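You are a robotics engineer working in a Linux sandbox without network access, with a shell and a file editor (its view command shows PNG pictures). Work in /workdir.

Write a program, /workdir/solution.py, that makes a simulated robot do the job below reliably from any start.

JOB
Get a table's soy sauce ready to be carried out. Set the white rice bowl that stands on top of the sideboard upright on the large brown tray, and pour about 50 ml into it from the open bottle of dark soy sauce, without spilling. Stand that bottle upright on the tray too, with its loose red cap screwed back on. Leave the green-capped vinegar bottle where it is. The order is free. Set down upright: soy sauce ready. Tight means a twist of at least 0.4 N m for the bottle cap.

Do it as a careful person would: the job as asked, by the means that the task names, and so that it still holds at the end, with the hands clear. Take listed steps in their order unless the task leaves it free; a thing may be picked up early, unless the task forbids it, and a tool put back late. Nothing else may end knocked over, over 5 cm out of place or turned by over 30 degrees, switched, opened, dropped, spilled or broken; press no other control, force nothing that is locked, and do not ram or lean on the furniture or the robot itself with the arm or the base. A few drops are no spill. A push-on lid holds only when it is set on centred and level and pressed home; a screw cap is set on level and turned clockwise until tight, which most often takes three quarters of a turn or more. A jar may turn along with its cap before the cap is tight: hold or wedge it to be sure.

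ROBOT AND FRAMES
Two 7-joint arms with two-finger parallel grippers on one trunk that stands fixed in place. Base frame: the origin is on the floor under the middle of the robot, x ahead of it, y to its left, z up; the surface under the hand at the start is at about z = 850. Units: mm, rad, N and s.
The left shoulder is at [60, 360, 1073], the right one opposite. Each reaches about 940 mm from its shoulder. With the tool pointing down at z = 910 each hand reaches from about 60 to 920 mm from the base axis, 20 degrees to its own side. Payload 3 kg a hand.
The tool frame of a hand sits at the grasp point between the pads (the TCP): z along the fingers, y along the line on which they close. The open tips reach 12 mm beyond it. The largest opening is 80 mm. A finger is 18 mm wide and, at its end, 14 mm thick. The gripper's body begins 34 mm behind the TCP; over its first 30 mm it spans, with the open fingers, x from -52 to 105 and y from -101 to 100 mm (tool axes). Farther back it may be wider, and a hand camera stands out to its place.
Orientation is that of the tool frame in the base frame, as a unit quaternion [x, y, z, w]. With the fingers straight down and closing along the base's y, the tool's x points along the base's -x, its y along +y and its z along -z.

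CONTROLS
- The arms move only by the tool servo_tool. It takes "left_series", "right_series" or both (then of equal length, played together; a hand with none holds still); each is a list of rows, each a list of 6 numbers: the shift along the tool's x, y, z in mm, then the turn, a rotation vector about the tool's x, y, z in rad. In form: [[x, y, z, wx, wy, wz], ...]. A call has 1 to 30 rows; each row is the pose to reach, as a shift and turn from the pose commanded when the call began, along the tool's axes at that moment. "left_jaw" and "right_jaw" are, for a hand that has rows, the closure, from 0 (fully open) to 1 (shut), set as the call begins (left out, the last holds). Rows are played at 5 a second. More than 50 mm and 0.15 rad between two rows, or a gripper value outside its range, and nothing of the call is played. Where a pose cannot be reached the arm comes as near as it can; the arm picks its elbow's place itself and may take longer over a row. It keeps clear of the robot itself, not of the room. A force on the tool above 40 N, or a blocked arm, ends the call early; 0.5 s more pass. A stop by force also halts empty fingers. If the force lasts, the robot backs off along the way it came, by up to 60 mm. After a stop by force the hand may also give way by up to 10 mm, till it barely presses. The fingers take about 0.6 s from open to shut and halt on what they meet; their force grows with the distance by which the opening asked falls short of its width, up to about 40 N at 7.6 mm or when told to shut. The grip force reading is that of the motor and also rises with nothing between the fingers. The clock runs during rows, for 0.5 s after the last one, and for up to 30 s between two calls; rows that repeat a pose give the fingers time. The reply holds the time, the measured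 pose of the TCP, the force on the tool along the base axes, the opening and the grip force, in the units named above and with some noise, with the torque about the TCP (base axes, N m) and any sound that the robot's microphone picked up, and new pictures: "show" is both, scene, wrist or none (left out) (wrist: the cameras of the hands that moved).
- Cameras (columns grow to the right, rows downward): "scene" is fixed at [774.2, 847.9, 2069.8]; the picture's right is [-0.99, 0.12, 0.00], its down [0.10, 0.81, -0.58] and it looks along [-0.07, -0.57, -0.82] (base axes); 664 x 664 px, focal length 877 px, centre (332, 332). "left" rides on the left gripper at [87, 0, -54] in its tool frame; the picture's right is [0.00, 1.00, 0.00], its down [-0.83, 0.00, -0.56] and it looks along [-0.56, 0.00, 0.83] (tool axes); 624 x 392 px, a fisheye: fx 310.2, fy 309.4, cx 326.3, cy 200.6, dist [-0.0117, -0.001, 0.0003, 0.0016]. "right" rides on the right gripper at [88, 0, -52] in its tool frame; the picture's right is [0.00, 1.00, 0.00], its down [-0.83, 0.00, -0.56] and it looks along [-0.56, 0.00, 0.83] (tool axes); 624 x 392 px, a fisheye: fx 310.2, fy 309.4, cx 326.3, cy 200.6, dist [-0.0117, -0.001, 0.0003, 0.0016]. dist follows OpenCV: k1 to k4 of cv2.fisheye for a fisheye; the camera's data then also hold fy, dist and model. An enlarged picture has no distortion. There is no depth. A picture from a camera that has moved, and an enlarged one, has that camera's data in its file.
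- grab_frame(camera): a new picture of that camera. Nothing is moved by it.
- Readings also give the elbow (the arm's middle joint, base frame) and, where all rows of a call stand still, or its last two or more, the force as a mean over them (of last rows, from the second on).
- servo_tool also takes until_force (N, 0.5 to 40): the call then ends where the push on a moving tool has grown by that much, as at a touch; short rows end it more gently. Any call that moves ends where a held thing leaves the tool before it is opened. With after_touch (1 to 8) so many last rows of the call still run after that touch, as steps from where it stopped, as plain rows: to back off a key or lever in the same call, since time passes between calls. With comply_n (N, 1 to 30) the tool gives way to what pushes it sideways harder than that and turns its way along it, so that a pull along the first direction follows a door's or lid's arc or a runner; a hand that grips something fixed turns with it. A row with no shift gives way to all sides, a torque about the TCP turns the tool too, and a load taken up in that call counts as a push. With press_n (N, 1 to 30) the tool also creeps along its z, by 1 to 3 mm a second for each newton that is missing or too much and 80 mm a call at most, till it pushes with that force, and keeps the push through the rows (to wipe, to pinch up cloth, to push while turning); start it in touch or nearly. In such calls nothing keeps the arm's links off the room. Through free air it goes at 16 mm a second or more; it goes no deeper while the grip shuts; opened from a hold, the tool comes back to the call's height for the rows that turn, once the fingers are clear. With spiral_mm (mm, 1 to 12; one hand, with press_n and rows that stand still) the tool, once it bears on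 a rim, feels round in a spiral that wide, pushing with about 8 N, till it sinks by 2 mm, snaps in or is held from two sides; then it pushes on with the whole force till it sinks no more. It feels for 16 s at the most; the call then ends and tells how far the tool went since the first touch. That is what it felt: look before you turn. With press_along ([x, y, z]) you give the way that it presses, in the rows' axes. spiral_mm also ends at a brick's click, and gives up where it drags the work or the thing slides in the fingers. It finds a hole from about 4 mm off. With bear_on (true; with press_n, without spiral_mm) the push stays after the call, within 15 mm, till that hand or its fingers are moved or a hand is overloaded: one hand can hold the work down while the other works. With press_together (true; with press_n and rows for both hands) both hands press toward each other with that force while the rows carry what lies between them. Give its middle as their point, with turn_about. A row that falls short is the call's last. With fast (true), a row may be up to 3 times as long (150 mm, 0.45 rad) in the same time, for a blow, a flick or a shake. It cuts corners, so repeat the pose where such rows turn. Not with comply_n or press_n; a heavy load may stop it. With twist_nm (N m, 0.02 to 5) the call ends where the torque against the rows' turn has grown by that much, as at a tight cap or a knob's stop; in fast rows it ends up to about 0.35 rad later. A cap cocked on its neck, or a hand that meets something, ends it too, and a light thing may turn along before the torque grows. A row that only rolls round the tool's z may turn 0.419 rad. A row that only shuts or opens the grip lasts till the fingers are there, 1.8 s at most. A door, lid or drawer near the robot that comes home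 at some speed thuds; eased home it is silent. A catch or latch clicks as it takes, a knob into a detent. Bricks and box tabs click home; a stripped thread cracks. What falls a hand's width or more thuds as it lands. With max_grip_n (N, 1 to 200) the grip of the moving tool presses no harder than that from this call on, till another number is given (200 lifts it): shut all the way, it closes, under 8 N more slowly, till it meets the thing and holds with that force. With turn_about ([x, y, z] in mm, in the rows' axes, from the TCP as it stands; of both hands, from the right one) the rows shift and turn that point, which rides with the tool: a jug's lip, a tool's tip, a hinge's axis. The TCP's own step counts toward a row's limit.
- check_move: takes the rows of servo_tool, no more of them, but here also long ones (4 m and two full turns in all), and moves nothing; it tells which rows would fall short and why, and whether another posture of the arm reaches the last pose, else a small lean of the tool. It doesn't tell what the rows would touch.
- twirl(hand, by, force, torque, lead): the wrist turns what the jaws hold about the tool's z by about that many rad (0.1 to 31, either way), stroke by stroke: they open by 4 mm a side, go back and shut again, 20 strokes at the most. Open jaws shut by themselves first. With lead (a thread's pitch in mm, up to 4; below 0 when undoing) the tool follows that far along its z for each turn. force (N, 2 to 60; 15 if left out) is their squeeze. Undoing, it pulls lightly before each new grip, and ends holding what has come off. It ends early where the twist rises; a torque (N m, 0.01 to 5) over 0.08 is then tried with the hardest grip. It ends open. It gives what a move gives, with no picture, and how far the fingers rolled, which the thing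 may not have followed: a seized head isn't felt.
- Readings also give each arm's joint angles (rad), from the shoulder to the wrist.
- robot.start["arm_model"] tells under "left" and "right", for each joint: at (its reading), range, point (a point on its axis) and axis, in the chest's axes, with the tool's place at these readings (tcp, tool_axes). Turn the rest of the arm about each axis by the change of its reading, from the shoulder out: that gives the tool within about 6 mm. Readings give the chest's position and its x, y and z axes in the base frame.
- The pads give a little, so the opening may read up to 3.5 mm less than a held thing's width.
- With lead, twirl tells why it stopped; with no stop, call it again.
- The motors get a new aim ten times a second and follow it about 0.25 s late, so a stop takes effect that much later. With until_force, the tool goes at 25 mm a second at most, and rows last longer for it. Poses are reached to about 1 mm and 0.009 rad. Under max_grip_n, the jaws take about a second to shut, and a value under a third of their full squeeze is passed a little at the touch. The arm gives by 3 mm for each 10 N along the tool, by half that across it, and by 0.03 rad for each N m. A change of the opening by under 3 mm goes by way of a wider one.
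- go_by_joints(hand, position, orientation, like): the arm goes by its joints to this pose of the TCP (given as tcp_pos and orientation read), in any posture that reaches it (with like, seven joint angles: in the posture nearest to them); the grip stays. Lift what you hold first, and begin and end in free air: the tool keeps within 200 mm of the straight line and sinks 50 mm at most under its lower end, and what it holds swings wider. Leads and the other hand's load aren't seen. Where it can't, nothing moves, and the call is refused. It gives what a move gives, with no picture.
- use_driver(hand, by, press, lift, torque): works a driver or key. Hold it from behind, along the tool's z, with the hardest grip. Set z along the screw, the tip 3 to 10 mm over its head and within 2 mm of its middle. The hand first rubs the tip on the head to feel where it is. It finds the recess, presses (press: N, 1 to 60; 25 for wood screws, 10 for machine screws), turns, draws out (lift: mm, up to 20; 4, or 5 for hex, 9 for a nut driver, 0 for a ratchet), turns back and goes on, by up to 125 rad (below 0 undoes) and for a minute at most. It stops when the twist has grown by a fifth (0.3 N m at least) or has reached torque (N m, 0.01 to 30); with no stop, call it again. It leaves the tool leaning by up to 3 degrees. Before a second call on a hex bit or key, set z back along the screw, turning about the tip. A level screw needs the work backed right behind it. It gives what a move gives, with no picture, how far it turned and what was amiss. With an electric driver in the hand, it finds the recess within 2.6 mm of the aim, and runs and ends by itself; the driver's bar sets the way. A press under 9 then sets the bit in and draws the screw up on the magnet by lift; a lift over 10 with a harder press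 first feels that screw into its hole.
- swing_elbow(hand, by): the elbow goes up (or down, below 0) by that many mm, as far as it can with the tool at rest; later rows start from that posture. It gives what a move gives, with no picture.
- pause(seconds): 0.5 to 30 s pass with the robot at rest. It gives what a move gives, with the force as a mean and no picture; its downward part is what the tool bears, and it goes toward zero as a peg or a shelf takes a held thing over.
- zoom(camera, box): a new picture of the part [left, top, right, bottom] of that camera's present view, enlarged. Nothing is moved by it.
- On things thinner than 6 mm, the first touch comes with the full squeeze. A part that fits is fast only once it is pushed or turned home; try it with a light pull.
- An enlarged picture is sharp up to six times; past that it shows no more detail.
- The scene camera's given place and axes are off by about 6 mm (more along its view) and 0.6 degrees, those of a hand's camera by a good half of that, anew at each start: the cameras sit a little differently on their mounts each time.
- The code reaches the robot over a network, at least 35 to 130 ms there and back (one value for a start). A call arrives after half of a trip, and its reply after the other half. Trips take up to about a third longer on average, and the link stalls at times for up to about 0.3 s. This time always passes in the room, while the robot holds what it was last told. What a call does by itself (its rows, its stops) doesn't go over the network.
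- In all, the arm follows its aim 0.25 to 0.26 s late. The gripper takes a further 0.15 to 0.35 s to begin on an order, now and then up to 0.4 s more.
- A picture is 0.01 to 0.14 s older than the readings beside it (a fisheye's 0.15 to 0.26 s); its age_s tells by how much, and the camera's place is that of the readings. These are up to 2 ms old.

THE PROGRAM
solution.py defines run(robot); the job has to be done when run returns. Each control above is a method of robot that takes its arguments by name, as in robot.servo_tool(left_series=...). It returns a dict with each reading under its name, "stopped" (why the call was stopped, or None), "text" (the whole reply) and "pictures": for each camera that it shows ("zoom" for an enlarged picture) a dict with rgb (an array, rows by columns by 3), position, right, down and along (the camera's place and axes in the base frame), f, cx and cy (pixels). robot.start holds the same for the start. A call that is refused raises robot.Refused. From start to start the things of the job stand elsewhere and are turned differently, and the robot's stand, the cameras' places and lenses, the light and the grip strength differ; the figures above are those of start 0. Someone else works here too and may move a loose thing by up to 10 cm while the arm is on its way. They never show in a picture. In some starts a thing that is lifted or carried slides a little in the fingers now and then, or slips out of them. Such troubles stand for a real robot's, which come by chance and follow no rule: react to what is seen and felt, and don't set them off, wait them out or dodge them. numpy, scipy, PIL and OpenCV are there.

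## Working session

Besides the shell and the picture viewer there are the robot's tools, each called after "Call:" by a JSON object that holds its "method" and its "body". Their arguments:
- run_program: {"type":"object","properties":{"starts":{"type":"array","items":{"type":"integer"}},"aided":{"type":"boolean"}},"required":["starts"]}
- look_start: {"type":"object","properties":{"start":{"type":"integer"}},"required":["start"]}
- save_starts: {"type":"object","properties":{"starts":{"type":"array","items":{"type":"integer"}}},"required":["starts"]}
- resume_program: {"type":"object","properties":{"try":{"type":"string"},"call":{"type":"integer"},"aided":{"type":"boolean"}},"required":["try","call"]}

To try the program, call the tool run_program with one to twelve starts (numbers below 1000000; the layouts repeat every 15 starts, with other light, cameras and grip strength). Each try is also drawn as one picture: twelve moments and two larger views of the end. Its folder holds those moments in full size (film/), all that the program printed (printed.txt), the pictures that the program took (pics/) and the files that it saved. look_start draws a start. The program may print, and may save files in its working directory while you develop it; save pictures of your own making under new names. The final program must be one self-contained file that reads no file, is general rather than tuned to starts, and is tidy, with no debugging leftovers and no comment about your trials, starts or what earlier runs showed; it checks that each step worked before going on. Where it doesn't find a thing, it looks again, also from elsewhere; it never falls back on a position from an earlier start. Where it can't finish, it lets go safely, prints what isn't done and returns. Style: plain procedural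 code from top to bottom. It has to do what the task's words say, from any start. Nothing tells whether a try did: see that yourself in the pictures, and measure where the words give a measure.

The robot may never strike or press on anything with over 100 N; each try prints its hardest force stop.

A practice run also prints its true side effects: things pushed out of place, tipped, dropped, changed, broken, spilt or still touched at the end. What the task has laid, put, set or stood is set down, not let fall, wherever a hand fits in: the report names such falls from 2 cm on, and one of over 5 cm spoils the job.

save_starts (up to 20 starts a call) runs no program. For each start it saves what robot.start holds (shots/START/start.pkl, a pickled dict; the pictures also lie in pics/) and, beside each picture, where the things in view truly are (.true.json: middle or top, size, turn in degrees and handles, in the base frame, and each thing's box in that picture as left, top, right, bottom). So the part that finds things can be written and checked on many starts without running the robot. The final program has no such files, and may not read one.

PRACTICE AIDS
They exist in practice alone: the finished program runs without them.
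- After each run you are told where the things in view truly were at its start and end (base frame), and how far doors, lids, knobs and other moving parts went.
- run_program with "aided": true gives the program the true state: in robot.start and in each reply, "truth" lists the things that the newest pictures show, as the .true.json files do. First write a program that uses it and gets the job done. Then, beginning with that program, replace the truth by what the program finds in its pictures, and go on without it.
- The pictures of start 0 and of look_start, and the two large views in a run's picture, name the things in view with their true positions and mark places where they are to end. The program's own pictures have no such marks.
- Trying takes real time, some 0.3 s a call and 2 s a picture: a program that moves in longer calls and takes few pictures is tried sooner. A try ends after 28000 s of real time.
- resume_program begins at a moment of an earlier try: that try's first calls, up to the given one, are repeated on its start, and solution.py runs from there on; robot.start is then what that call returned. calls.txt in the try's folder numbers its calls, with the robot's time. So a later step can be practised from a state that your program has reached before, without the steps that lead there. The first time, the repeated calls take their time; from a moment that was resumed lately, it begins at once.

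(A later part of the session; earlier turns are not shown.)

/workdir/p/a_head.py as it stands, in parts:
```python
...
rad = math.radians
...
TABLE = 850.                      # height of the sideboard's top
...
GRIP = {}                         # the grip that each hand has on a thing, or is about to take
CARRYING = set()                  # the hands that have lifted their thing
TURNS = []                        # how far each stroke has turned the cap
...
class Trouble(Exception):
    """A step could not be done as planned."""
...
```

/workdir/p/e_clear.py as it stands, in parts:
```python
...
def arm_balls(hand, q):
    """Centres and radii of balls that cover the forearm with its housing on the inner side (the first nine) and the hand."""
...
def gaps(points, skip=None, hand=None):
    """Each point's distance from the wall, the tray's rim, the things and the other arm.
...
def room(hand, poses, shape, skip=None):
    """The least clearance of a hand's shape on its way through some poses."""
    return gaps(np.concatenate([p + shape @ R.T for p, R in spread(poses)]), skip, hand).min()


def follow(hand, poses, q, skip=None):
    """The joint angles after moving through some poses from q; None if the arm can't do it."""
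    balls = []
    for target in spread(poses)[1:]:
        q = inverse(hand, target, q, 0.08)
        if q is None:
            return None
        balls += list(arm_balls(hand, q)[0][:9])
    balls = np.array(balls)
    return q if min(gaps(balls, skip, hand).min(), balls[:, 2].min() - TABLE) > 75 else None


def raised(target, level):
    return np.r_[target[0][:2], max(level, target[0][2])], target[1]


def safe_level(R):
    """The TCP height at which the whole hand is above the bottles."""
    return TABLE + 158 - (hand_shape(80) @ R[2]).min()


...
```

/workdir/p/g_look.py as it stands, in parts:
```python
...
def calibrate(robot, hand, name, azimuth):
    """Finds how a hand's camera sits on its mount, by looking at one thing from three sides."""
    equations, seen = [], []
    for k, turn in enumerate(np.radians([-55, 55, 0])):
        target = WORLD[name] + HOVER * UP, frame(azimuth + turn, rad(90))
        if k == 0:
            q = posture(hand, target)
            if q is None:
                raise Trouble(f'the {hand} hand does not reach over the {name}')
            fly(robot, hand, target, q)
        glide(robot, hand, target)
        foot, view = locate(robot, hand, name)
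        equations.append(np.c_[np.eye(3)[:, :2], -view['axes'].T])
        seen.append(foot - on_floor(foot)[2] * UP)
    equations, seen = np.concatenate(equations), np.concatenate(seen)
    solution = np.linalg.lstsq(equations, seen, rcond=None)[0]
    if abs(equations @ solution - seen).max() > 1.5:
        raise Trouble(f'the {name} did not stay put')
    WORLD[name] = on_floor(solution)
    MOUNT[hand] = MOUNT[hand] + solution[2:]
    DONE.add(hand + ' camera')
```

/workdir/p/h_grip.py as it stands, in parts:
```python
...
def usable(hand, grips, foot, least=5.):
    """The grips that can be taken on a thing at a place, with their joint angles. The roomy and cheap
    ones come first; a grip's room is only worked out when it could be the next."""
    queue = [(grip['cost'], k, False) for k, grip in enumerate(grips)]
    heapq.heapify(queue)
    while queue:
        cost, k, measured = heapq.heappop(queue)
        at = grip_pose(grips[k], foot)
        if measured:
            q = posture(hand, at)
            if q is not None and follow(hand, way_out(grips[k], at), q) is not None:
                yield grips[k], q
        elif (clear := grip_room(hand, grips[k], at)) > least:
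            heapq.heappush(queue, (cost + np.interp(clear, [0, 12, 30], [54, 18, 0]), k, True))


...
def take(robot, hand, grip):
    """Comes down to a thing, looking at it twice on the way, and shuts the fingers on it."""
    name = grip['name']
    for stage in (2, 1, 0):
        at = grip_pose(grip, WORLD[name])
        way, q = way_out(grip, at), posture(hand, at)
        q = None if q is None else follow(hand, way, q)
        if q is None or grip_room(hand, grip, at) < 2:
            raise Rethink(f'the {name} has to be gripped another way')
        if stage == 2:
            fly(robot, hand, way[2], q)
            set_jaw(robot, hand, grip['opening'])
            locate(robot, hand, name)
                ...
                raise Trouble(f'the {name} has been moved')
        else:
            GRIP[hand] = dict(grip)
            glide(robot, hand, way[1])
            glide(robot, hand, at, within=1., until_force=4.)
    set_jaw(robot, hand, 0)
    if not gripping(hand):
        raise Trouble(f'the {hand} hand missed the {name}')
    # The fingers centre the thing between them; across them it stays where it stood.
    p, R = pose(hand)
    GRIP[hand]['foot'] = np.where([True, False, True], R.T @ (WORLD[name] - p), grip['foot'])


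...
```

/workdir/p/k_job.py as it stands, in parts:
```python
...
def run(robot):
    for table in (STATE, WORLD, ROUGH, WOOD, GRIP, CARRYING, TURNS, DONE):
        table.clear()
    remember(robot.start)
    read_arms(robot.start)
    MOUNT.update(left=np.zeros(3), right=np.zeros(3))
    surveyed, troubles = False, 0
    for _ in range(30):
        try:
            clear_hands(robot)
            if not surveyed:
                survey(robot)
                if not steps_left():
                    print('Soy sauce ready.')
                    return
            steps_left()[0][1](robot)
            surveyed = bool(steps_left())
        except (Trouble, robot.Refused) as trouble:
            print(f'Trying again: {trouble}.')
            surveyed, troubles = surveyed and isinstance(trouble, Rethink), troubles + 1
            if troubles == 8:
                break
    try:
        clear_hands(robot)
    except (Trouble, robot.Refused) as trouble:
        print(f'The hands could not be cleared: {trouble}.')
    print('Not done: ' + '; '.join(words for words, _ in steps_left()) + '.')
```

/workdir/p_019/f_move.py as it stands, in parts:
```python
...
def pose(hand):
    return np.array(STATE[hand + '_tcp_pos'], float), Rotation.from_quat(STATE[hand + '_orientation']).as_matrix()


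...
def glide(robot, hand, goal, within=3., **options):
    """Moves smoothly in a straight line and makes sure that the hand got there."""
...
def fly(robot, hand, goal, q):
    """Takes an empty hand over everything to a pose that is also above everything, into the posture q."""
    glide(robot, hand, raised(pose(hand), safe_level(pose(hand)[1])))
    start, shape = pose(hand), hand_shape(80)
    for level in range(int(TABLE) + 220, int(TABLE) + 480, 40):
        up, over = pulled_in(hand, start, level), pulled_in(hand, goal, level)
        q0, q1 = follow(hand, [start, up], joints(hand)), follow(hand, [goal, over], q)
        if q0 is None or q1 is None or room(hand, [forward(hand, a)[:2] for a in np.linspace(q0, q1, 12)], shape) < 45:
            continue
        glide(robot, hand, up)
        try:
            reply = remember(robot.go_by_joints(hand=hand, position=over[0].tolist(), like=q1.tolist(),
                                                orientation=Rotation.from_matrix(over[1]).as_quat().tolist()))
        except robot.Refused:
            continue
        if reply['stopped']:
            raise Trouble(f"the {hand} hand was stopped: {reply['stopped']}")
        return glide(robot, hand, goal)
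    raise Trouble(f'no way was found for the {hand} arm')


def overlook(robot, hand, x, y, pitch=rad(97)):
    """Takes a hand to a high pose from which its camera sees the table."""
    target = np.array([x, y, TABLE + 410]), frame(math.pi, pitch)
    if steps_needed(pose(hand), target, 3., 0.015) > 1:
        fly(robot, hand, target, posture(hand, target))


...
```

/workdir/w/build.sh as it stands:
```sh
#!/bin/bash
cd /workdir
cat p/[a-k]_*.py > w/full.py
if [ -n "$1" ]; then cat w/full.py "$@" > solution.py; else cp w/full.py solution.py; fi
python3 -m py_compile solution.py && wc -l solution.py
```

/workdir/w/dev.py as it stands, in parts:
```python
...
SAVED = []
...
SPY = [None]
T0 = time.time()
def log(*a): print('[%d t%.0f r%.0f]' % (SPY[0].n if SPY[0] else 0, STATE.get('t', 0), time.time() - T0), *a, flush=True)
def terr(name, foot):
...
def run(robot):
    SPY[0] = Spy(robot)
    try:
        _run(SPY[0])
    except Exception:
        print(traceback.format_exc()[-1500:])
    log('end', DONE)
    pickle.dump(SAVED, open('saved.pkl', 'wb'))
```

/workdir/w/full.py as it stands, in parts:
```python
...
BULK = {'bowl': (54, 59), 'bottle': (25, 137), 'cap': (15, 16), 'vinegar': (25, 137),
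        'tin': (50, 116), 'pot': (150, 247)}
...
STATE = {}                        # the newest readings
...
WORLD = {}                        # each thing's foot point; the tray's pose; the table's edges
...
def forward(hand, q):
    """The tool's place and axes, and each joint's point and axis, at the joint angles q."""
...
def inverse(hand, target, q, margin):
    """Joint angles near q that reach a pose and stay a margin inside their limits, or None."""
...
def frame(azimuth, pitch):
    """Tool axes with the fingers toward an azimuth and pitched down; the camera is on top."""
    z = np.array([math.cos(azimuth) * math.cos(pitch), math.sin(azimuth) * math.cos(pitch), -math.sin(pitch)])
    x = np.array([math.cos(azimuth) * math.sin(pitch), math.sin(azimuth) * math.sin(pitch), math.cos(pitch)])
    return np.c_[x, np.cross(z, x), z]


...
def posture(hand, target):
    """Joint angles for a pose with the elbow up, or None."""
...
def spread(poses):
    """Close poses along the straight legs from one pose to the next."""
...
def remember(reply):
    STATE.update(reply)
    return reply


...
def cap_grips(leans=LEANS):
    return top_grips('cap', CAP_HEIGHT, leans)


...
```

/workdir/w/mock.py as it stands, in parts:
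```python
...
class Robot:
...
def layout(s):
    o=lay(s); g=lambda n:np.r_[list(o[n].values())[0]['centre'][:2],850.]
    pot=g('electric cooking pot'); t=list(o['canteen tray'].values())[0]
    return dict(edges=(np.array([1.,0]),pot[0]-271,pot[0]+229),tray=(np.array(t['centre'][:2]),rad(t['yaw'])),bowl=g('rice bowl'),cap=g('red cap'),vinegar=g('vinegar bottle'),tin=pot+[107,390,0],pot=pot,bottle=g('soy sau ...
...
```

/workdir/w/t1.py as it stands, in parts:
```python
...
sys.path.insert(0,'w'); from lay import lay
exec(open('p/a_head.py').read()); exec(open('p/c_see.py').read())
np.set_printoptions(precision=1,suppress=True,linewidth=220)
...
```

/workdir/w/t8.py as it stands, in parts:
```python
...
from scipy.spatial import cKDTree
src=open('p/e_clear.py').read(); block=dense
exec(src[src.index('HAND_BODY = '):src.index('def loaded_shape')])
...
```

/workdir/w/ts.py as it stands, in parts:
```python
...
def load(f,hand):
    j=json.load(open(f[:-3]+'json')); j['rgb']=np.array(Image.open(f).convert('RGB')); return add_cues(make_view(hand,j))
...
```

```bash
cd /workdir && python3 - <<'EOF'
import sys; sys.path.insert(0,'w'); from ed import *
cut('p/e_clear.py','def follow','def raised','''def forearm_clear(hand, postures, skip=None):
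    balls = np.concatenate([arm_balls(hand, q)[0][:9] for q in postures])
    return min(gaps(balls, skip, hand).min(), balls[:, 2].min() - TABLE) > 75


def follow(hand, poses, q, skip=None):
    """The joint angles after moving through some poses from q; None if the arm can't do it."""
    postures = []
    for target in spread(poses)[1:]:
        q = inverse(hand, target, q, 0.08)
        if q is None:
            return None
        postures.append(q)
    return q if forearm_clear(hand, postures, skip) else None


''')
sub('p/f_move.py','''    glide(robot, hand, raised(pose(hand), safe_level(pose(hand)[1])))
''','''    if q is None:
        raise Trouble(f'the {hand} hand does not reach that far')
    glide(robot, hand, raised(pose(hand), safe_level(pose(hand)[1])))
''')
sub('p/f_move.py','''        if q0 is None or q1 is None or room(hand, [forward(hand, a)[:2] for a in np.linspace(q0, q1, 12)], shape) < 45:
            continue
''','''        if q0 is None or q1 is None:
            continue
        swing = np.linspace(q0, q1, 12)
        if room(hand, [forward(hand, angles)[:2] for angles in swing], shape) < 45 or not forearm_clear(hand, swing):
            continue
''')
sub('p/g_look.py','''            q = posture(hand, target)
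            if q is None:
                raise Trouble(f'the {hand} hand does not reach over the {name}')
            fly(robot, hand, target, q)
''','''            fly(robot, hand, target, posture(hand, target))
''')
sub('p/a_head.py',"CARRYING = set()","FAILED = []                       # the grips that could not be taken\nCARRYING = set()")
sub('p/h_grip.py','''    ones come first; a grip's room is only worked out when it could be the next."""
    queue = [(grip['cost'], k, False) for k, grip in enumerate(grips)]
''','''    ones come first, those like a failed one later; a grip's room is only worked out when it could be the next."""
    def failures(grip):
        return sum(old['name'] == grip['name'] and abs(old['azimuth'] - grip['azimuth']) < rad(20) for old in FAILED)
    queue = [(grip['cost'] + 8 * failures(grip), k, False) for k, grip in enumerate(grips)]
''')
sub('p/h_grip.py','''    name = grip['name']
    for stage''','''    name = grip['name']
    FAILED.append(grip)
    for stage''')
sub('p/h_grip.py','''    # The fingers centre the thing''','''    FAILED.pop()
    # The fingers centre the thing''')
sub('p/k_job.py',"GRIP, CARRYING, TURNS","GRIP, FAILED, CARRYING, TURNS")
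EOF
w/build.sh; export OMP_NUM_THREADS=1; (python3 w/mock.py $(seq 0 2 44) > w/m_a.txt &  python3 w/mock.py $(seq 1 2 44) > w/m_b.txt; wait); sort -n w/m_a.txt w/m_b.txt | awk '{ if ($2=="ok") printf "%s:ok%s ", $1, ($NF=="[]"?"":"*"); else print "\n" $0 }'; grep -h " ok " w/m_a.txt w/m_b.txt | grep -v '\[\]$'
```

```text
1350 solution.py
0:ok 1:ok 2:ok 3:ok 4:ok 5:ok 6:ok 7:ok 8:ok 9:ok 10:ok 11:ok 12:ok 13:ok 14:ok 15:ok 16:ok 17:ok 18:ok 19:ok 20:ok 21:ok 22:ok 23:ok 
24 BAD R bowl@732,-128 az315 p90 r13 | L bowl@589,-220 az210 p90 r37 | L bottle@644,-85 az-65 p12 r31 | end [670. 270.] [ 560. -140.] t345 calls 149 cpu11 qm0.36 ['Not done: the cap is not on the bottle; the cap is not screwed tight; the bottle is not on the tray.', 'Trying again: the cap cannot be gripped.']
25:ok 26:ok 27:ok 28:ok 29:ok 30:ok 31:ok 32:ok 33:ok 34:ok 
35 BAD L bowl@557,-42 az180 p90 r83 | L bottle@656,144 az-80 p19 r17 | end [660. 400.] [560. -80.] t314 calls 133 cpu9 qm0.47 ['Not done: the cap is not on the bottle; the cap is not screwed tight; the bottle is not on the tray.', 'Trying again: the cap cannot be gripped.']
36:ok 37:ok 38:ok 
39 BAD L bowl@708,-202 az210 p90 r30 | L bottle@722,16 az-42 p19 r16 | end [670. 270.] [ 560. -140.] t314 calls 133 cpu10 qm0.21 ['Not done: the cap is not on the bottle; the cap is not screwed tight; the bottle is not on the tray.', 'Trying again: the cap cannot be gripped.']
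40:ok 41:ok 
42 BAD R bowl@709,-292 az210 p90 r39 | L bowl@589,-100 az180 p90 r82 | L bottle@722,-24 az-80 p12 r41 | end [680. 370.] [580. -50.] t338 calls 147 cpu9 qm0.59 ['Not done: the cap is not on the bottle; the cap is not screwed tight; the bottle is not on the tray.', 'Trying again: the cap cannot be gripped.']
43:ok 
44 BAD L bowl@718,-189 az195 p90 r46 | L bottle@534,49 az-50 p12 r33 | end [720. 350.] [560. -80.] t313 calls 133 cpu9 qm0.20 ['Not done: the cap is not on the bottle; the cap is not screwed tight; the bottle is not on the tray.', 'Trying again: the cap cannot be gripped.']
```

```bash
cd /workdir && cat > w/m3.py <<'EOF'
import sys
exec(open('w/mock.py').read().split("if __name__")[0])
from PIL import Image, ImageDraw
# map of cap positions that the right hand can grip, for a layout
ims=[]
for s in [int(a) for a in sys.argv[1:]]:
    start=pickle.load(open(f'shots/{s%15}/start.pkl','rb')); T=layout(s%15); R=Robot(start,T); remember(R.start)
    STATE['left_joint angles']=posture('left',(np.array([350,430,1260.]),frame(math.pi,rad(97))))
    WORLD.clear(); WORLD.update(T); del WORLD['bowl'],WORLD['bottle']
    im=Image.new('RGB',(520,520),'white'); d=ImageDraw.Draw(im); c0=T['cap'].copy()
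    P=lambda p:(260+(p[0]-c0[0])*1.6,260-(p[1]-c0[1])*1.6)
    for n in ('tin','vinegar','pot'):
        u=P(T[n]); r=BULK[n][0]*1.6; d.ellipse([u[0]-r,u[1]-r,u[0]+r,u[1]+r],outline='black')
    tot=bad=0
    for dx in range(-100,101,10):
        for dy in range(-100,101,10):
            p=c0+[dx,dy,0]
            if math.hypot(dx,dy)>100 or gaps(p[None],'cap')[0]<20: continue
            WORLD['cap']=p; g=next(usable('right',cap_grips(),p),None); u=P(p); tot+=1; bad+=g is None
            col='red' if g is None else 'green' if g[0]['cost']<12 else 'orange'
            d.ellipse([u[0]-4,u[1]-4,u[0]+4,u[1]+4],fill=col)
    d.text((5,5),f'{s} cap {c0[:2]} bad {bad}/{tot}',fill='black'); ims.append(im)
o=Image.new('RGB',(520*len(ims),520))
for k,i in enumerate(ims): o.paste(i,(520*k,0))
o.save('w/capmap.png')
EOF
time OMP_NUM_THREADS=1 python3 w/m3.py 11 0 14
```

```text
real	1m53.066s
user	1m52.944s
sys	0m0.100s
```

View /workdir/w/capmap.png

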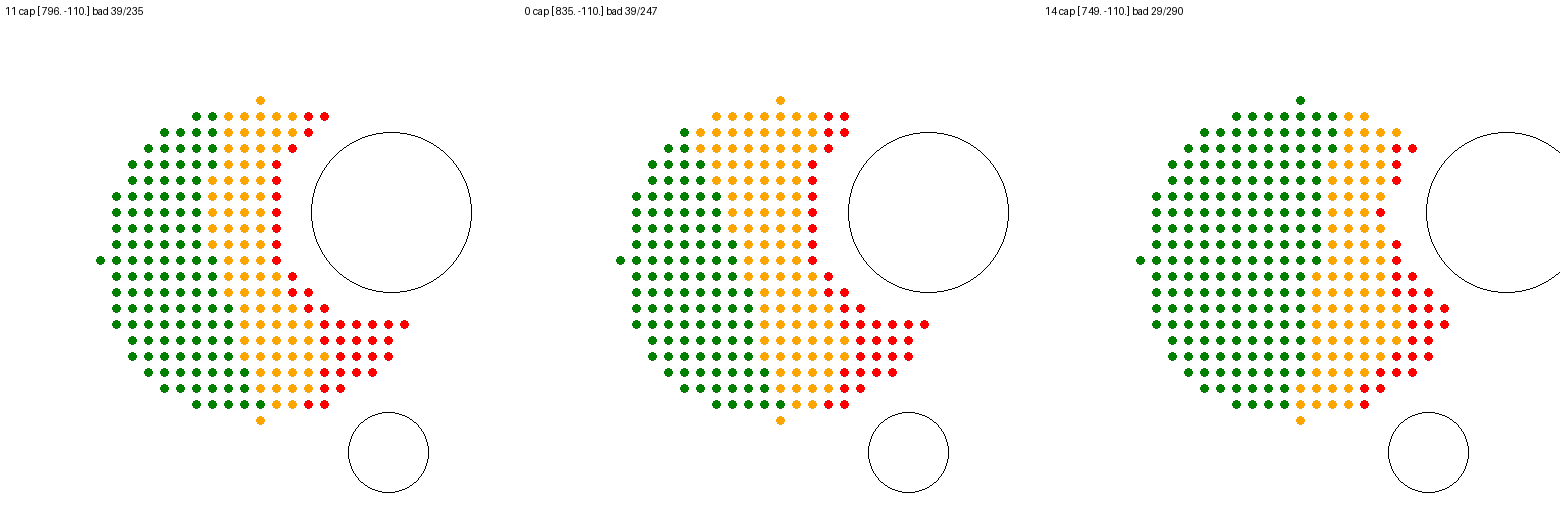

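```bash
cd /workdir && python3 - <<'EOF'
import sys; sys.path.insert(0,'w'); from ed import *
sub('w/dev.py',"def log(*a): print('[%d t%.0f r%.0f]' % (SPY[0].n if SPY[0] else 0, STATE.get('t', 0), time.time() - T0), *a, flush=True)",
"""LOG = []
_print = print
def log(*a):
    LOG.append('[%d t%.0f] ' % (SPY[0].n if SPY[0] else 0, STATE.get('t', 0)) + ' '.join(map(str, a)))
    if 'JUMP' in LOG[-1] or 'heard' in LOG[-1]: _print(LOG[-1])
def print(*a):
    log(*a); _print(LOG[-1][:200])""")
sub('w/dev.py',"        print(traceback.format_exc()[-1500:])","        _print(traceback.format_exc()[-1500:])")
sub('w/dev.py',"    pickle.dump(SAVED","    open('log.txt', 'w').write('\\n'.join(LOG) + '\\n')\n    pickle.dump(SAVED")
EOF
w/build.sh w/dev.py
```

```text
1444 solution.py
```

Call:
{"method": "run_program", "body": {"starts": [47,62,63,69,71,60,61,65,68,73,72,64], "aided": true}}

```text
start 47: the program ran to its end; ended at 432 s after 256 calls; force stops 0; side effects: none; picture: runs/021_start47/film.png
truly, at the start (base frame, mm): rice bowl middle [545.0, -153.0, 879.0], turned -96.0 degrees; tray top [712.0, 381.0, 854.0], turned 78.0 degrees; soy sauce bottle middle [552.0, 20.0, 916.0], turned -44.0 degrees; bottle cap middle [858.0, -230.0, 978.0], turned 90.0 degrees; bottle cap middle [778.0, -110.0, 858.0], turned 90.0 degrees; electric cooking pot heat dial middle [641.0, -470.0, 902.0], turned to 210.0 degrees (shut 210.0, open 0.0); cooking pot lid middle [771.0, -470.0, 1065.0], turned -90.0 degrees; canteen tray middle [712.0, 381.0, 861.0], turned 78.0 degrees; lid middle [878.0, -80.0, 957.0], turned -95.0 degrees; vinegar bottle middle [858.0, -230.0, 916.0], turned 90.0 degrees
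truly, at the end (base frame, mm): rice bowl middle [682.0, 402.0, 883.0], turned -87.0 degrees; tray top [712.0, 381.0, 854.0], turned 79.0 degrees; soy sauce bottle middle [644.0, 268.0, 920.0], turned -44.0 degrees; bottle cap middle [644.0, 268.0, 983.0], turned -48.0 degrees
truly, parts that move: electric cooking pot heat dial turns from 210 (shut) to 0 (open) degrees: 210 at the start, 210 to 210 on the way, 210 at the end; top left sideboard drawer slides from 0 (shut) to 388 (open) mm: 0 at the start, 0 to 0 on the way, 0 at the end; top right sideboard drawer slides from 0 (shut) to 388 (open) mm: 0 at the start, 0 to 0 on the way, 0 at the end
[21 t36]   JUMP bowl [545.0, -153.0, 879.0] -> [591.0, -206.0, 879.0] tilt 0
[22 t38] Trying again: the bowl has been moved.
[104 t199] The bowl holds about 49 ml.
[126 t236] Trying again: the cap cannot be gripped.
[256 t432] Soy sauce ready.

start 62: the program ran to its end; ended at 483 s after 271 calls; force stops 0; side effects: none; picture: runs/021_start62/film.png
truly, at the start (base frame, mm): rice bowl middle [545.0, -153.0, 879.0], turned -95.0 degrees; tray top [712.0, 381.0, 854.0], turned 79.0 degrees; soy sauce bottle middle [552.0, 20.0, 916.0], turned -44.0 degrees; canteen tray middle [712.0, 381.0, 861.0], turned 79.0 degrees; cooking pot lid middle [771.0, -470.0, 1065.0], turned -90.0 degrees
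truly, at the end (base frame, mm): rice bowl middle [678.0, 402.0, 883.0], turned -98.0 degrees; tray top [712.0, 381.0, 854.0], turned 79.0 degrees; soy sauce bottle middle [625.0, 276.0, 920.0], turned -35.0 degrees; bottle cap middle [625.0, 276.0, 983.0], turned -54.0 degrees
truly, parts that move: electric cooking pot heat dial turns from 210 (shut) to 0 (open) degrees: 210 at the start, 210 to 210 on the way, 210 at the end; top left sideboard drawer slides from 0 (shut) to 388 (open) mm: 0 at the start, 0 to 0 on the way, 0 at the end; top right sideboard drawer slides from 0 (shut) to 388 (open) mm: 0 at the start, 0 to 0 on the way, 0 at the end
[20 t31]   JUMP bowl [545.0, -153.0, 879.0] -> [578.0, -234.0, 879.0] tilt 0
[21 t34] Trying again: the bowl has been moved.
[111 t224] The bowl holds about 52 ml.
[133 t262] Trying again: the cap cannot be gripped.
[271 t482] Soy sauce ready.

start 63: the program ran to its end; ended at 534 s after 296 calls; force stops 0; side effects: none; picture: runs/021_start63/film.png
truly, at the start (base frame, mm): rice bowl middle [673.0, -221.0, 879.0], turned 153.0 degrees; tray top [766.0, 232.0, 854.0], turned 1.0 degrees; soy sauce bottle middle [646.0, 10.0, 916.0], turned 46.0 degrees; canteen tray middle [766.0, 232.0, 861.0], turned 1.0 degrees; bottle cap middle [893.0, -230.0, 978.0], turned 90.0 degrees; cooking pot lid middle [821.0, -470.0, 1065.0], turned -90.0 degrees; electric cooking pot heat dial middle [691.0, -470.0, 902.0], turned to 210.0 degrees (shut 210.0, open 0.0); bottle cap middle [813.0, -110.0, 858.0], turned 90.0 degrees; vinegar bottle middle [893.0, -230.0, 916.0], turned 90.0 degrees
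truly, at the end (base frame, mm): rice bowl middle [669.0, 271.0, 883.0], turned 154.0 degrees; tray top [766.0, 232.0, 854.0], turned 1.0 degrees; soy sauce bottle middle [642.0, 159.0, 920.0], turned 49.0 degrees
truly, parts that move: electric cooking pot heat dial turns from 210 (shut) to 0 (open) degrees: 210 at the start, 210 to 210 on the way, 210 at the end; top left sideboard drawer slides from 0 (shut) to 388 (open) mm: 0 at the start, 0 to 0 on the way, 0 at the end; top right sideboard drawer slides from 0 (shut) to 388 (open) mm: 0 at the start, 0 to 0 on the way, 0 at the end
[20 t40]   JUMP bowl [673.0, -221.0, 879.0] -> [619.0, -291.0, 879.0] tilt 0
[21 t42] Trying again: the bowl has been moved.
[110 t234] The bowl holds about 51 ml.
[139 t282] Trying again: the cap has to be gripped another way.
[296 t534] Soy sauce ready.

start 69: the program ran to its end; ended at 282 s after 153 calls; force stops 0; side effects: none; picture: runs/021_start69/film.png
truly, at the start (base frame, mm): rice bowl middle [776.0, -176.0, 879.0], turned -84.0 degrees; tray top [763.0, 246.0, 854.0], turned -176.0 degrees; soy sauce bottle middle [689.0, -31.0, 916.0], turned -84.0 degrees; canteen tray middle [763.0, 246.0, 861.0], turned -176.0 degrees; cooking pot lid middle [771.0, -420.0, 1065.0], turned -90.0 degrees; electric cooking pot heat dial middle [641.0, -420.0, 902.0], turned to 210.0 degrees (shut 210.0, open 0.0); bottle cap middle [874.0, -180.0, 978.0], turned 90.0 degrees; lid middle [878.0, -30.0, 957.0], turned -95.0 degrees; electric cooking pot middle [771.0, -420.0, 945.0], turned -90.0 degrees
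truly, at the end (base frame, mm): rice bowl middle [673.0, 264.0, 883.0], turned -79.0 degrees; tray top [763.0, 246.0, 854.0], turned -176.0 degrees; soy sauce bottle middle [554.0, -130.0, 916.0], turned -114.0 degrees; bottle cap middle [705.0, -150.0, 858.0], turned 0.0 degrees; bottle cap middle [874.0, -180.0, 978.0], turned 90.0 degrees; vinegar bottle middle [874.0, -180.0, 916.0], turned 90.0 degrees; lid middle [878.0, -30.0, 957.0], turned -95.0 degrees; tea tin middle [878.0, -30.0, 906.0], turned -95.0 degrees; cooking pot lid middle [771.0, -420.0, 1065.0], turned -90.0 degrees; electric cooking pot plug middle [988.0, -260.0, 1020.0], turned -90.0 degrees; electric cooking pot middle [771.0, -420.0, 945.0], turned -90.0 degrees; electric cooking pot heat dial middle [641.0, -420.0, 902.0], turned to 210.0 degrees (shut 210.0, open 0.0); electric cooking pot cord middle [933.0, -306.0, 883.0]; canteen tray middle [763.0, 246.0, 861.0], turned -176.0 degrees
truly, parts that move: electric cooking pot heat dial turns from 210 (shut) to 0 (open) degrees: 210 at the start, 210 to 210 on the way, 210 at the end; top left sideboard drawer slides from 0 (shut) to 388 (open) mm: 0 at the start, 0 to 0 on the way, 0 at the end; top right sideboard drawer slides from 0 (shut) to 388 (open) mm: 0 at the start, 0 to 0 on the way, 0 at the end
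[109 t210] The bowl holds about 49 ml.
[153 t282] Trying again: no way was found for the right arm.
[153 t282] Trying again: no way was found for the right arm.
[153 t282] Trying again: no way was found for the right arm.
[153 t282] Trying again: no way was found for the right arm.
[153 t282] Trying again: no way was found for the right arm.
[153 t282] Trying again: no way was found for the right arm.
[153 t282] Trying again: no way was found for the right arm.
[153 t282] Trying again: no way was found for the right arm.
[153 t282] The hands could not be cleared: no way was found for the right arm.
[153 t282] Not done: the cap is not on the bottle; the cap is not screwed tight; the bottle is not on the tray.

start 71: the program ran to its end; ended at 411 s after 255 calls; force stops 0; side effects: none; picture: runs/021_start71/film.png
truly, at the start (base frame, mm): rice bowl middle [546.0, -241.0, 879.0], turned 75.0 degrees; tray top [815.0, 333.0, 854.0], turned -94.0 degrees; soy sauce bottle middle [545.0, 120.0, 916.0], turned 164.0 degrees; cooking pot lid middle [771.0, -470.0, 1065.0], turned -90.0 degrees; electric cooking pot heat dial middle [641.0, -470.0, 902.0], turned to 210.0 degrees (shut 210.0, open 0.0); bottle cap middle [876.0, -230.0, 978.0], turned 90.0 degrees; electric cooking pot middle [771.0, -470.0, 945.0], turned -90.0 degrees; vinegar bottle middle [876.0, -230.0, 916.0], turned 90.0 degrees; bottle cap middle [796.0, -110.0, 858.0], turned 90.0 degrees; lid middle [878.0, -80.0, 957.0], turned -95.0 degrees; electric cooking pot plug middle [988.0, -310.0, 1020.0], turned -90.0 degrees; tea tin middle [878.0, -80.0, 906.0], turned -95.0 degrees
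truly, at the end (base frame, mm): rice bowl middle [784.0, 403.0, 883.0], turned 76.0 degrees; tray top [815.0, 333.0, 854.0], turned -94.0 degrees; soy sauce bottle middle [741.0, 220.0, 920.0], turned 163.0 degrees
truly, parts that move: electric cooking pot heat dial turns from 210 (shut) to 0 (open) degrees: 210 at the start, 210 to 210 on the way, 210 at the end; top left sideboard drawer slides from 0 (shut) to 388 (open) mm: 0 at the start, 0 to 0 on the way, 0 at the end; top right sideboard drawer slides from 0 (shut) to 388 (open) mm: 0 at the start, 0 to 0 on the way, 0 at the end
[85 t162] The bowl holds about 51 ml.
[255 t410] Soy sauce ready.

start 60: the program ran to its end; ended at 481 s after 276 calls; force stops 0; side effects: none; picture: runs/021_start60/film.png
truly, at the start (base frame, mm): rice bowl middle [599.0, -185.0, 879.0], turned 113.0 degrees; tray top [793.0, 290.0, 854.0], turned 15.0 degrees; soy sauce bottle middle [774.0, -15.0, 916.0], turned 146.0 degrees; electric cooking pot heat dial middle [691.0, -470.0, 902.0], turned to 210.0 degrees (shut 210.0, open 0.0); canteen tray middle [793.0, 290.0, 861.0], turned 15.0 degrees; cooking pot lid middle [821.0, -470.0, 1065.0], turned -90.0 degrees; electric cooking pot middle [821.0, -470.0, 945.0], turned -90.0 degrees; bottle cap middle [915.0, -230.0, 978.0], turned 90.0 degrees
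truly, at the end (base frame, mm): rice bowl middle [690.0, 304.0, 883.0], turned 109.0 degrees; tray top [793.0, 290.0, 854.0], turned 15.0 degrees; soy sauce bottle middle [682.0, 188.0, 920.0], turned -168.0 degrees
truly, parts that move: electric cooking pot heat dial turns from 210 (shut) to 0 (open) degrees: 210 at the start, 210 to 210 on the way, 210 at the end; top left sideboard drawer slides from 0 (shut) to 388 (open) mm: 0 at the start, 0 to 0 on the way, 0 at the end; top right sideboard drawer slides from 0 (shut) to 388 (open) mm: 0 at the start, 0 to 0 on the way, 0 at the end
[21 t37]   JUMP bowl [599.0, -185.0, 879.0] -> [643.0, -215.0, 879.0] tilt 0
[23 t39] Trying again: the bowl has been moved.
[109 t213] The bowl holds about 51 ml.
[276 t481] Soy sauce ready.

start 61: the program ran to its end; ended at 447 s after 261 calls; force stops 0; side effects: none; picture: runs/021_start61/film.png
truly, at the start (base frame, mm): rice bowl middle [579.0, -394.0, 879.0], turned 81.0 degrees; tray top [702.0, 242.0, 854.0], turned 95.0 degrees; soy sauce bottle middle [734.0, -139.0, 916.0], turned -81.0 degrees; canteen tray middle [702.0, 242.0, 861.0], turned 95.0 degrees; bottle cap middle [736.0, -280.0, 978.0], turned 90.0 degrees; electric cooking pot heat dial middle [641.0, -520.0, 902.0], turned to 210.0 degrees (shut 210.0, open 0.0); vinegar bottle middle [736.0, -280.0, 916.0], turned 90.0 degrees; bottle cap middle [656.0, -160.0, 858.0], turned 90.0 degrees; cooking pot lid middle [771.0, -520.0, 1065.0], turned -90.0 degrees
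truly, at the end (base frame, mm): rice bowl middle [657.0, 325.0, 883.0], turned 78.0 degrees; tray top [702.0, 242.0, 854.0], turned 95.0 degrees; soy sauce bottle middle [645.0, 119.0, 920.0], turned -97.0 degrees
truly, parts that move: electric cooking pot heat dial turns from 210 (shut) to 0 (open) degrees: 210 at the start, 210 to 210 on the way, 210 at the end; top left sideboard drawer slides from 0 (shut) to 388 (open) mm: 0 at the start, 0 to 0 on the way, 0 at the end; top right sideboard drawer slides from 0 (shut) to 388 (open) mm: 0 at the start, 0 to 0 on the way, 0 at the end
[108 t209] The bowl holds about 52 ml.
[261 t447] Soy sauce ready.

start 65: the program ran to its end; ended at 384 s after 230 calls; force stops 0; side effects: none; picture: runs/021_start65/film.png
truly, at the start (base frame, mm): rice bowl middle [526.0, -68.0, 879.0], turned -163.0 degrees; tray top [665.0, 437.0, 854.0], turned -81.0 degrees; soy sauce bottle middle [751.0, 147.0, 916.0], turned 95.0 degrees; bottle cap middle [750.0, -143.0, 978.0], turned 90.0 degrees; vinegar bottle middle [750.0, -143.0, 916.0], turned 90.0 degrees; lid middle [828.0, -30.0, 957.0], turned -95.0 degrees; cooking pot lid middle [721.0, -420.0, 1065.0], turned -90.0 degrees; canteen tray middle [665.0, 437.0, 861.0], turned -81.0 degrees; bottle cap middle [670.0, -23.0, 858.0], turned 90.0 degrees; tea tin middle [828.0, -30.0, 906.0], turned -95.0 degrees; electric cooking pot plug middle [938.0, -260.0, 1020.0], turned -90.0 degrees; electric cooking pot heat dial middle [591.0, -420.0, 902.0], turned to 210.0 degrees (shut 210.0, open 0.0); electric cooking pot middle [721.0, -420.0, 945.0], turned -90.0 degrees
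truly, at the end (base frame, mm): rice bowl middle [657.0, 396.0, 883.0], turned -161.0 degrees; tray top [665.0, 437.0, 854.0], turned -81.0 degrees; soy sauce bottle middle [614.0, 298.0, 920.0], turned 52.0 degrees; bottle cap middle [614.0, 298.0, 983.0], turned -60.0 degrees; cooking pot lid middle [721.0, -420.0, 1065.0], turned -90.0 degrees; electric cooking pot heat dial middle [591.0, -420.0, 902.0], turned to 210.0 degrees (shut 210.0, open 0.0)
truly, parts that move: electric cooking pot heat dial turns from 210 (shut) to 0 (open) degrees: 210 at the start, 210 to 210 on the way, 210 at the end; top left sideboard drawer slides from 0 (shut) to 388 (open) mm: 0 at the start, 0 to 0 on the way, 0 at the end; top right sideboard drawer slides from 0 (shut) to 388 (open) mm: 0 at the start, 0 to 0 on the way, 0 at the end
[85 t164] The bowl holds about 49 ml.
[230 t384] Soy sauce ready.

start 68: the program ran to its end; ended at 400 s after 240 calls; force stops 0; side effects: none; picture: runs/021_start68/film.png
truly, at the start (base frame, mm): rice bowl middle [743.0, -74.0, 879.0], turned 89.0 degrees; tray top [744.0, 350.0, 854.0], turned 76.0 degrees; soy sauce bottle middle [593.0, -117.0, 916.0], turned 144.0 degrees; bottle cap middle [850.0, -280.0, 978.0], turned 90.0 degrees; bottle cap middle [770.0, -160.0, 858.0], turned 90.0 degrees; vinegar bottle middle [850.0, -280.0, 916.0], turned 90.0 degrees; cooking pot lid middle [821.0, -470.0, 1065.0], turned -90.0 degrees; canteen tray middle [744.0, 350.0, 861.0], turned 76.0 degrees; electric cooking pot heat dial middle [691.0, -470.0, 902.0], turned to 210.0 degrees (shut 210.0, open 0.0); lid middle [928.0, -80.0, 957.0], turned -95.0 degrees; electric cooking pot middle [821.0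, -470.0, 945.0], turned -90.0 degrees; tea tin middle [928.0, -80.0, 906.0], turned -95.0 degrees
truly, at the end (base frame, mm): rice bowl middle [712.0, 403.0, 883.0], turned 86.0 degrees; tray top [744.0, 350.0, 854.0], turned 76.0 degrees; soy sauce bottle middle [695.0, 238.0, 920.0], turned 129.0 degrees
truly, parts that move: electric cooking pot heat dial turns from 210 (shut) to 0 (open) degrees: 210 at the start, 210 to 210 on the way, 210 at the end; top left sideboard drawer slides from 0 (shut) to 388 (open) mm: 0 at the start, 0 to 0 on the way, 0 at the end
[21 t32]   JUMP bowl [743.0, -74.0, 879.0] -> [796.0, -98.0, 879.0] tilt 0
[23 t34] Trying again: the bowl has been moved.
[107 t199] The bowl holds about 50 ml.
[240 t400] Soy sauce ready.

start 73: the program ran to its end; ended at 390 s after 229 calls; force stops 0; side effects: none; picture: runs/021_start73/film.png
truly, at the start (base frame, mm): rice bowl middle [546.0, -256.0, 879.0], turned -94.0 degrees; tray top [738.0, 316.0, 854.0], turned 148.0 degrees; soy sauce bottle middle [767.0, -88.0, 916.0], turned -96.0 degrees; bottle cap middle [765.0, -230.0, 978.0], turned 90.0 degrees; cooking pot lid middle [771.0, -470.0, 1065.0], turned -90.0 degrees; electric cooking pot heat dial middle [641.0, -470.0, 902.0], turned to 210.0 degrees (shut 210.0, open 0.0); canteen tray middle [738.0, 316.0, 861.0], turned 148.0 degrees; vinegar bottle middle [765.0, -230.0, 916.0], turned 90.0 degrees; electric cooking pot middle [771.0, -470.0, 945.0], turned -90.0 degrees; bottle cap middle [685.0, -110.0, 858.0], turned 90.0 degrees
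truly, at the end (base frame, mm): rice bowl middle [674.0, 393.0, 883.0], turned -96.0 degrees; tray top [738.0, 316.0, 854.0], turned 148.0 degrees; soy sauce bottle middle [702.0, 256.0, 920.0], turned -111.0 degrees
truly, parts that move: electric cooking pot heat dial turns from 210 (shut) to 0 (open) degrees: 210 at the start, 210 to 210 on the way, 210 at the end; top left sideboard drawer slides from 0 (shut) to 388 (open) mm: 0 at the start, 0 to 0 on the way, 0 at the end; top right sideboard drawer slides from 0 (shut) to 388 (open) mm: 0 at the start, 0 to 0 on the way, 0 at the end
[86 t170] The bowl holds about 50 ml.
[229 t390] Soy sauce ready.

start 72: the program ran to its end; ended at 386 s after 223 calls; force stops 0; side effects: none; picture: runs/021_start72/film.png
truly, at the start (base frame, mm): rice bowl middle [666.0, -242.0, 879.0], turned 135.0 degrees; tray top [668.0, 331.0, 854.0], turned 10.0 degrees; soy sauce bottle middle [645.0, -85.0, 916.0], turned 176.0 degrees; bottle cap middle [800.0, -232.0, 978.0], turned 90.0 degrees; canteen tray middle [668.0, 331.0, 861.0], turned 10.0 degrees; cooking pot lid middle [771.0, -520.0, 1065.0], turned -90.0 degrees; vinegar bottle middle [800.0, -232.0, 916.0], turned 90.0 degrees; electric cooking pot heat dial middle [641.0, -520.0, 902.0], turned to 210.0 degrees (shut 210.0, open 0.0); lid middle [878.0, -130.0, 957.0], turned -95.0 degrees; bottle cap middle [720.0, -112.0, 858.0], turned 90.0 degrees; electric cooking pot middle [771.0, -520.0, 945.0], turned -90.0 degrees; electric cooking pot plug middle [988.0, -360.0, 1020.0], turned -90.0 degrees; tea tin middle [878.0, -130.0, 906.0], turned -95.0 degrees
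truly, at the end (base frame, mm): rice bowl middle [675.0, 372.0, 883.0], turned 133.0 degrees; tray top [668.0, 331.0, 854.0], turned 10.0 degrees; soy sauce bottle middle [568.0, 247.0, 920.0], turned 175.0 degrees; bottle cap middle [568.0, 247.0, 983.0], turned -48.0 degrees
truly, parts that move: electric cooking pot heat dial turns from 210 (shut) to 0 (open) degrees: 210 at the start, 210 to 210 on the way, 210 at the end; top left sideboard drawer slides from 0 (shut) to 388 (open) mm: 0 at the start, 0 to 0 on the way, 0 at the end; top right sideboard drawer slides from 0 (shut) to 388 (open) mm: 0 at the start, 0 to 0 on the way, 0 at the end
[83 t167] The bowl holds about 50 ml.
[223 t386] Soy sauce ready.

start 64: the program ran to its end; ended at 387 s after 229 calls; force stops 0; side effects: none; picture: runs/021_start64/film.png
truly, at the start (base frame, mm): rice bowl middle [627.0, -227.0, 879.0], turned -151.0 degrees; tray top [745.0, 370.0, 854.0], turned -146.0 degrees; soy sauce bottle middle [820.0, -19.0, 916.0], turned 163.0 degrees; bottle cap middle [813.0, -230.0, 978.0], turned 90.0 degrees; cooking pot lid middle [821.0, -470.0, 1065.0], turned -90.0 degrees; canteen tray middle [745.0, 370.0, 861.0], turned -146.0 degrees; vinegar bottle middle [813.0, -230.0, 916.0], turned 90.0 degrees; electric cooking pot heat dial middle [691.0, -470.0, 902.0], turned to 210.0 degrees (shut 210.0, open 0.0); bottle cap middle [733.0, -110.0, 858.0], turned 90.0 degrees; electric cooking pot middle [821.0, -470.0, 945.0], turned -90.0 degrees
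truly, at the end (base frame, mm): rice bowl middle [687.0, 374.0, 883.0], turned -147.0 degrees; tray top [745.0, 370.0, 854.0], turned -146.0 degrees; soy sauce bottle middle [687.0, 247.0, 920.0], turned 176.0 degrees
truly, parts that move: electric cooking pot heat dial turns from 210 (shut) to 0 (open) degrees: 210 at the start, 210 to 210 on the way, 210 at the end; top left sideboard drawer slides from 0 (shut) to 388 (open) mm: 0 at the start, 0 to 0 on the way, 0 at the end; top right sideboard drawer slides from 0 (shut) to 388 (open) mm: 0 at the start, 0 to 0 on the way, 0 at the end
[86 t164] The bowl holds about 50 ml.
[229 t387] Soy sauce ready.
```

```bash
cd /workdir; cut -c1-200 runs/021_start69/log.txt | grep -v "stopped: stopped in row" | sed -n '/holds about/,$p' | head -24; for s in 47 63; do echo "== $s"; cut -c1-260 runs/021_start$s/log.txt | grep -v "stopped: stopped in row" | sed -n '/holds about/,/tighten/p'; done; for d in runs/021_*; do echo ${d:14} hops $(sed -n '/seat right cap/,/tighten/p' $d/log.txt | grep -c felt) $(grep "seat right" $d/log.txt | head -1 | sed 's/.*share/share/;s/foot.*//') $(grep twist $d/log.txt | tail -1 | cut -d' ' -f3-6); done
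```

```text
[109 t210] The bowl holds about 49 ml.
[112 t215] seat left bottle share 0.93 shift [ 0.9 -0.  -1.9] foot [ 553.7 -130.1  941.2] est tilt 0.2 err [0.7 0.9] tilt 1 w 49.8
[114 t223] felt True foot [ 554.5 -128.6  849.6] F [-0.1, 0.2, -0.4]
[118 t226] locate left bottle [ 553.3 -129.3  849.2] share 1.00 err [-0.7  0.7] tilt 0
[121 t232] == put_cap_on
[125 t237] locate right bottle [ 554.3 -133.5  847.7] share 1.00 err [ 0.3 -3.5] tilt 0
[128 t243] locate right bottle [ 557.4 -129.4  848.4] share 1.00 err [3.4 0.6] tilt 0
[131 t246] locate right bottle [ 556.7 -132.1  848.2] share 1.00 err [ 2.7 -2.1] tilt 0
[131 t246] mount right [ 1.9  3.1 -0.2] [ 554.3 -130.3  850. ] err [ 0.3 -0.3] tilt 0
[131 t246] take right cap az 160
[137 t256] locate right cap [793.3 -60.4 848.1] share 0.97 err [-0.7 -0.4] tilt 0
[141 t259] locate right cap [794.7 -60.9 849.6] share 0.99 err [ 0.7 -0.9] tilt 0
[143 t263] took right cap w 28.5 F [-0.2, 1.3, 0.2]
[148 t278] felt True foot [ 705.2 -150.5  850. ] F [0.2, 0.2, 0.6]
[152 t280] locate right cap [ 705.3 -151.   849.9] share 0.94 err [ 0.3 -1. ] tilt 0
[153 t282] Trying again: no way was found for the right arm.
[153 t282] Trying again: no way was found for the right arm.
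[153 t282] Trying again: no way was found for the right arm.
[153 t282] Trying again: no way was found for the right arm.
[153 t282] Trying again: no way was found for the right arm.
[153 t282] Trying again: no way was found for the right arm.
[153 t282] Trying again: no way was found for the right arm.
[153 t282] Trying again: no way was found for the right arm.
[153 t282] The hands could not be cleared: no way was found for the right arm.
== 47
[104 t199] The bowl holds about 49 ml.
[107 t206] seat left bottle share 0.97 shift [ 0.8 -0.2 -1.6] foot [559.4 -78.1 942. ] est tilt 0.2 err [ 2.4 -0.1] tilt 2 w 48.9
[109 t213] felt True foot [559.7 -80.1 850.8] F [-0.8, -0.7, 0.4]
[113 t215] locate left bottle [557.1 -78.  849.9] share 1.00 err [ 1.1 -0. ] tilt 0
[116 t222] == put_cap_on
[120 t227] locate right bottle [557.1 -76.4 849.6] share 1.00 err [1.1 1.6] tilt 0
[123 t232] locate right bottle [553.8 -79.3 850.2] share 1.00 err [-2.2 -1.3] tilt 0
[126 t236] locate right bottle [554.6 -76.9 850.2] share 1.00 err [-1.4  1.1] tilt 0
[126 t236] mount right [-1.2 -2.  -1.4] [556.4 -79.  850. ] err [ 0.4 -1. ] tilt 0
[126 t236] Trying again: the cap cannot be gripped.
[140 t255] table [] edges (np.float64(496.0), np.float64(994.0)) tray [710. 380.] 79 err [-2. -1.] tilt 0 | bowl [681. 406.] err [-1.  4.] tilt; bottle [554. -78.] err [-2.  0.] tilt; cap [ 776. -111.] err [-2. -1.] tilt; vinegar [ 859. -232.] err [ 1. -2.] ti
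[140 t255] == put_cap_on
[140 t255] take right cap az 160
[145 t269] locate right cap [ 778.4 -110.4  848.3] share 1.00 err [ 0.4 -0.4] tilt 0
[148 t271] locate right cap [ 778.1 -110.7  849.9] share 0.99 err [ 0.1 -0.7] tilt 0
[150 t275] took right cap w 28.7 F [1.0, 0.5, 0.2]
[155 t284] locate right bottle [556.5 -79.2 850. ] share 1.00 err [ 0.5 -1.2] tilt 0
[157 t284] seat right cap share 1.00 shift [ 0.7 -0.8  0.3] foot [ 555.3  -77.7 1011. ] est tilt 0.4 err [0.3 0.3] tilt 0 w 28.7
[161 t294] felt True foot [556.5 -78.7 973.1] F [0.5, -0.5, -0.5]
[165 t297] locate right bottle [556.3 -80.2 850.2] share 0.96 err [ 0.3 -1.2] tilt 0
[167 t301] == tighten_cap
== 63
[110 t234] The bowl holds about 51 ml.
[114 t241] seat left bottle share 0.91 shift [-1.9 -0.1  0.1] foot [ 601.9 -118.1  938. ] est tilt 0.4 err [-1.1  5.9] tilt 6 w 48.0
[116 t248] felt True foot [ 602.1 -120.   850. ] F [-0.3, -0.6, 0.1]
[120 t251] locate left bottle [ 602.4 -134.8  848.5] share 0.98 err [-0.6 -1.8] tilt 0
[123 t258] == put_cap_on
[127 t263] locate right bottle [ 599.8 -133.7  848.4] share 1.00 err [-3.2 -0.7] tilt 0
[130 t269] locate right bottle [ 606.5 -134.2  849.1] share 1.00 err [ 3.5 -1.2] tilt 0
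[133 t273] locate right bottle [ 602.7 -135.5  848.4] share 1.00 err [-0.3 -2.5] tilt 0
[133 t273] mount right [-1.4  3.9  1. ] [ 603.3 -131.6  850. ] err [0.3 1.4] tilt 0
[133 t273] take right cap az 205
[139 t282] locate right cap [ 814.1 -110.2  848. ] share 0.99 err [ 1.1 -0.2] tilt 0
[139 t282] Trying again: the cap has to be gripped another way.
[141 t288] == put_cap_on
[141 t288] take right cap az 160
[146 t296] locate right cap [ 813.2 -109.9  848.3] share 1.00 err [0.2 0.1] tilt 0
[149 t298] locate right cap [ 813.2 -109.2  850.1] share 1.00 err [0.2 0.8] tilt 0
[153 t305] took right cap w 28.7 F [0.3, 0.9, -0.3]
[158 t320] felt True foot [ 742.1 -199.8  850.1] F [-0.2, -0.3, 0.5]
[162 t323] locate right cap [ 742.1 -198.7  850. ] share 0.94 err [0.1 1.3] tilt 0
[165 t332] == put_cap_on
[165 t332] take right cap az 130
[170 t338] locate right cap [ 741.9 -200.   847.9] share 0.99 err [-0.1  0. ] tilt 0
[173 t341] locate right cap [ 741.7 -198.8  850.1] share 0.97 err [-0.3  1.2] tilt 0
[177 t347] took right cap w 28.6 F [-0.1, -0.7, 0.6]
[183 t359] locate right bottle [ 603.2 -131.1  848.8] share 1.00 err [0.2 1.9] tilt 0
[185 t359] seat right cap share 1.00 shift [-2.8 -0.7  1.2] foot [ 602.6 -128.7 1011. ] est tilt 0.1 err [-0.4  2.3] tilt 0 w 28.6
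[189 t367] felt True foot [ 601.4 -130.2  981.5] F [-0.2, 0.7, 0.0]
[191 t375] felt True foot [ 603.3 -131.4  972. ] F [0.1, -0.6, 0.2]
[195 t377] locate right bottle [ 603.7 -132.3  850.1] share 0.97 err [0.7 0.7] tilt 0
[198 t384] == tighten_cap
47 hops 1 share 1.00 shift [ 0.7 -0.8 0.3] turned 254 twist 0.66
60 hops 2 share 1.00 shift [-0.7 -0.8 0.6] turned 254 twist 0.62
61 hops 2 share 1.00 shift [ 0.4 -0.9 0.9] turned 253 twist 0.60
62 hops 4 share 1.00 shift [-0.3 -0.6 0.3] turned 254 twist 0.61
63 hops 2 share 1.00 shift [-2.8 -0.7 1.2] turned 255 twist 0.60
64 hops 1 share 1.00 shift [ 0.4 -0.9 4.2] turned 253 twist 0.62
65 hops 1 share 1.00 shift [-0.2 -0.1 0.4] turned 254 twist 0.61
68 hops 1 share 1.00 shift [-2.9 -0.5 0.4] turned 254 twist 0.61
69 hops 0
71 hops 1 share 1.00 shift [-0.8 0.4 0.2] turned 254 twist 0.62
72 hops 1 share 1.00 shift [-0.4 -1. 0.5] turned 254 twist 0.65
73 hops 1 share 0.97 shift [ 0.7 -0.3 0.8] turned 254 twist 0.63
```

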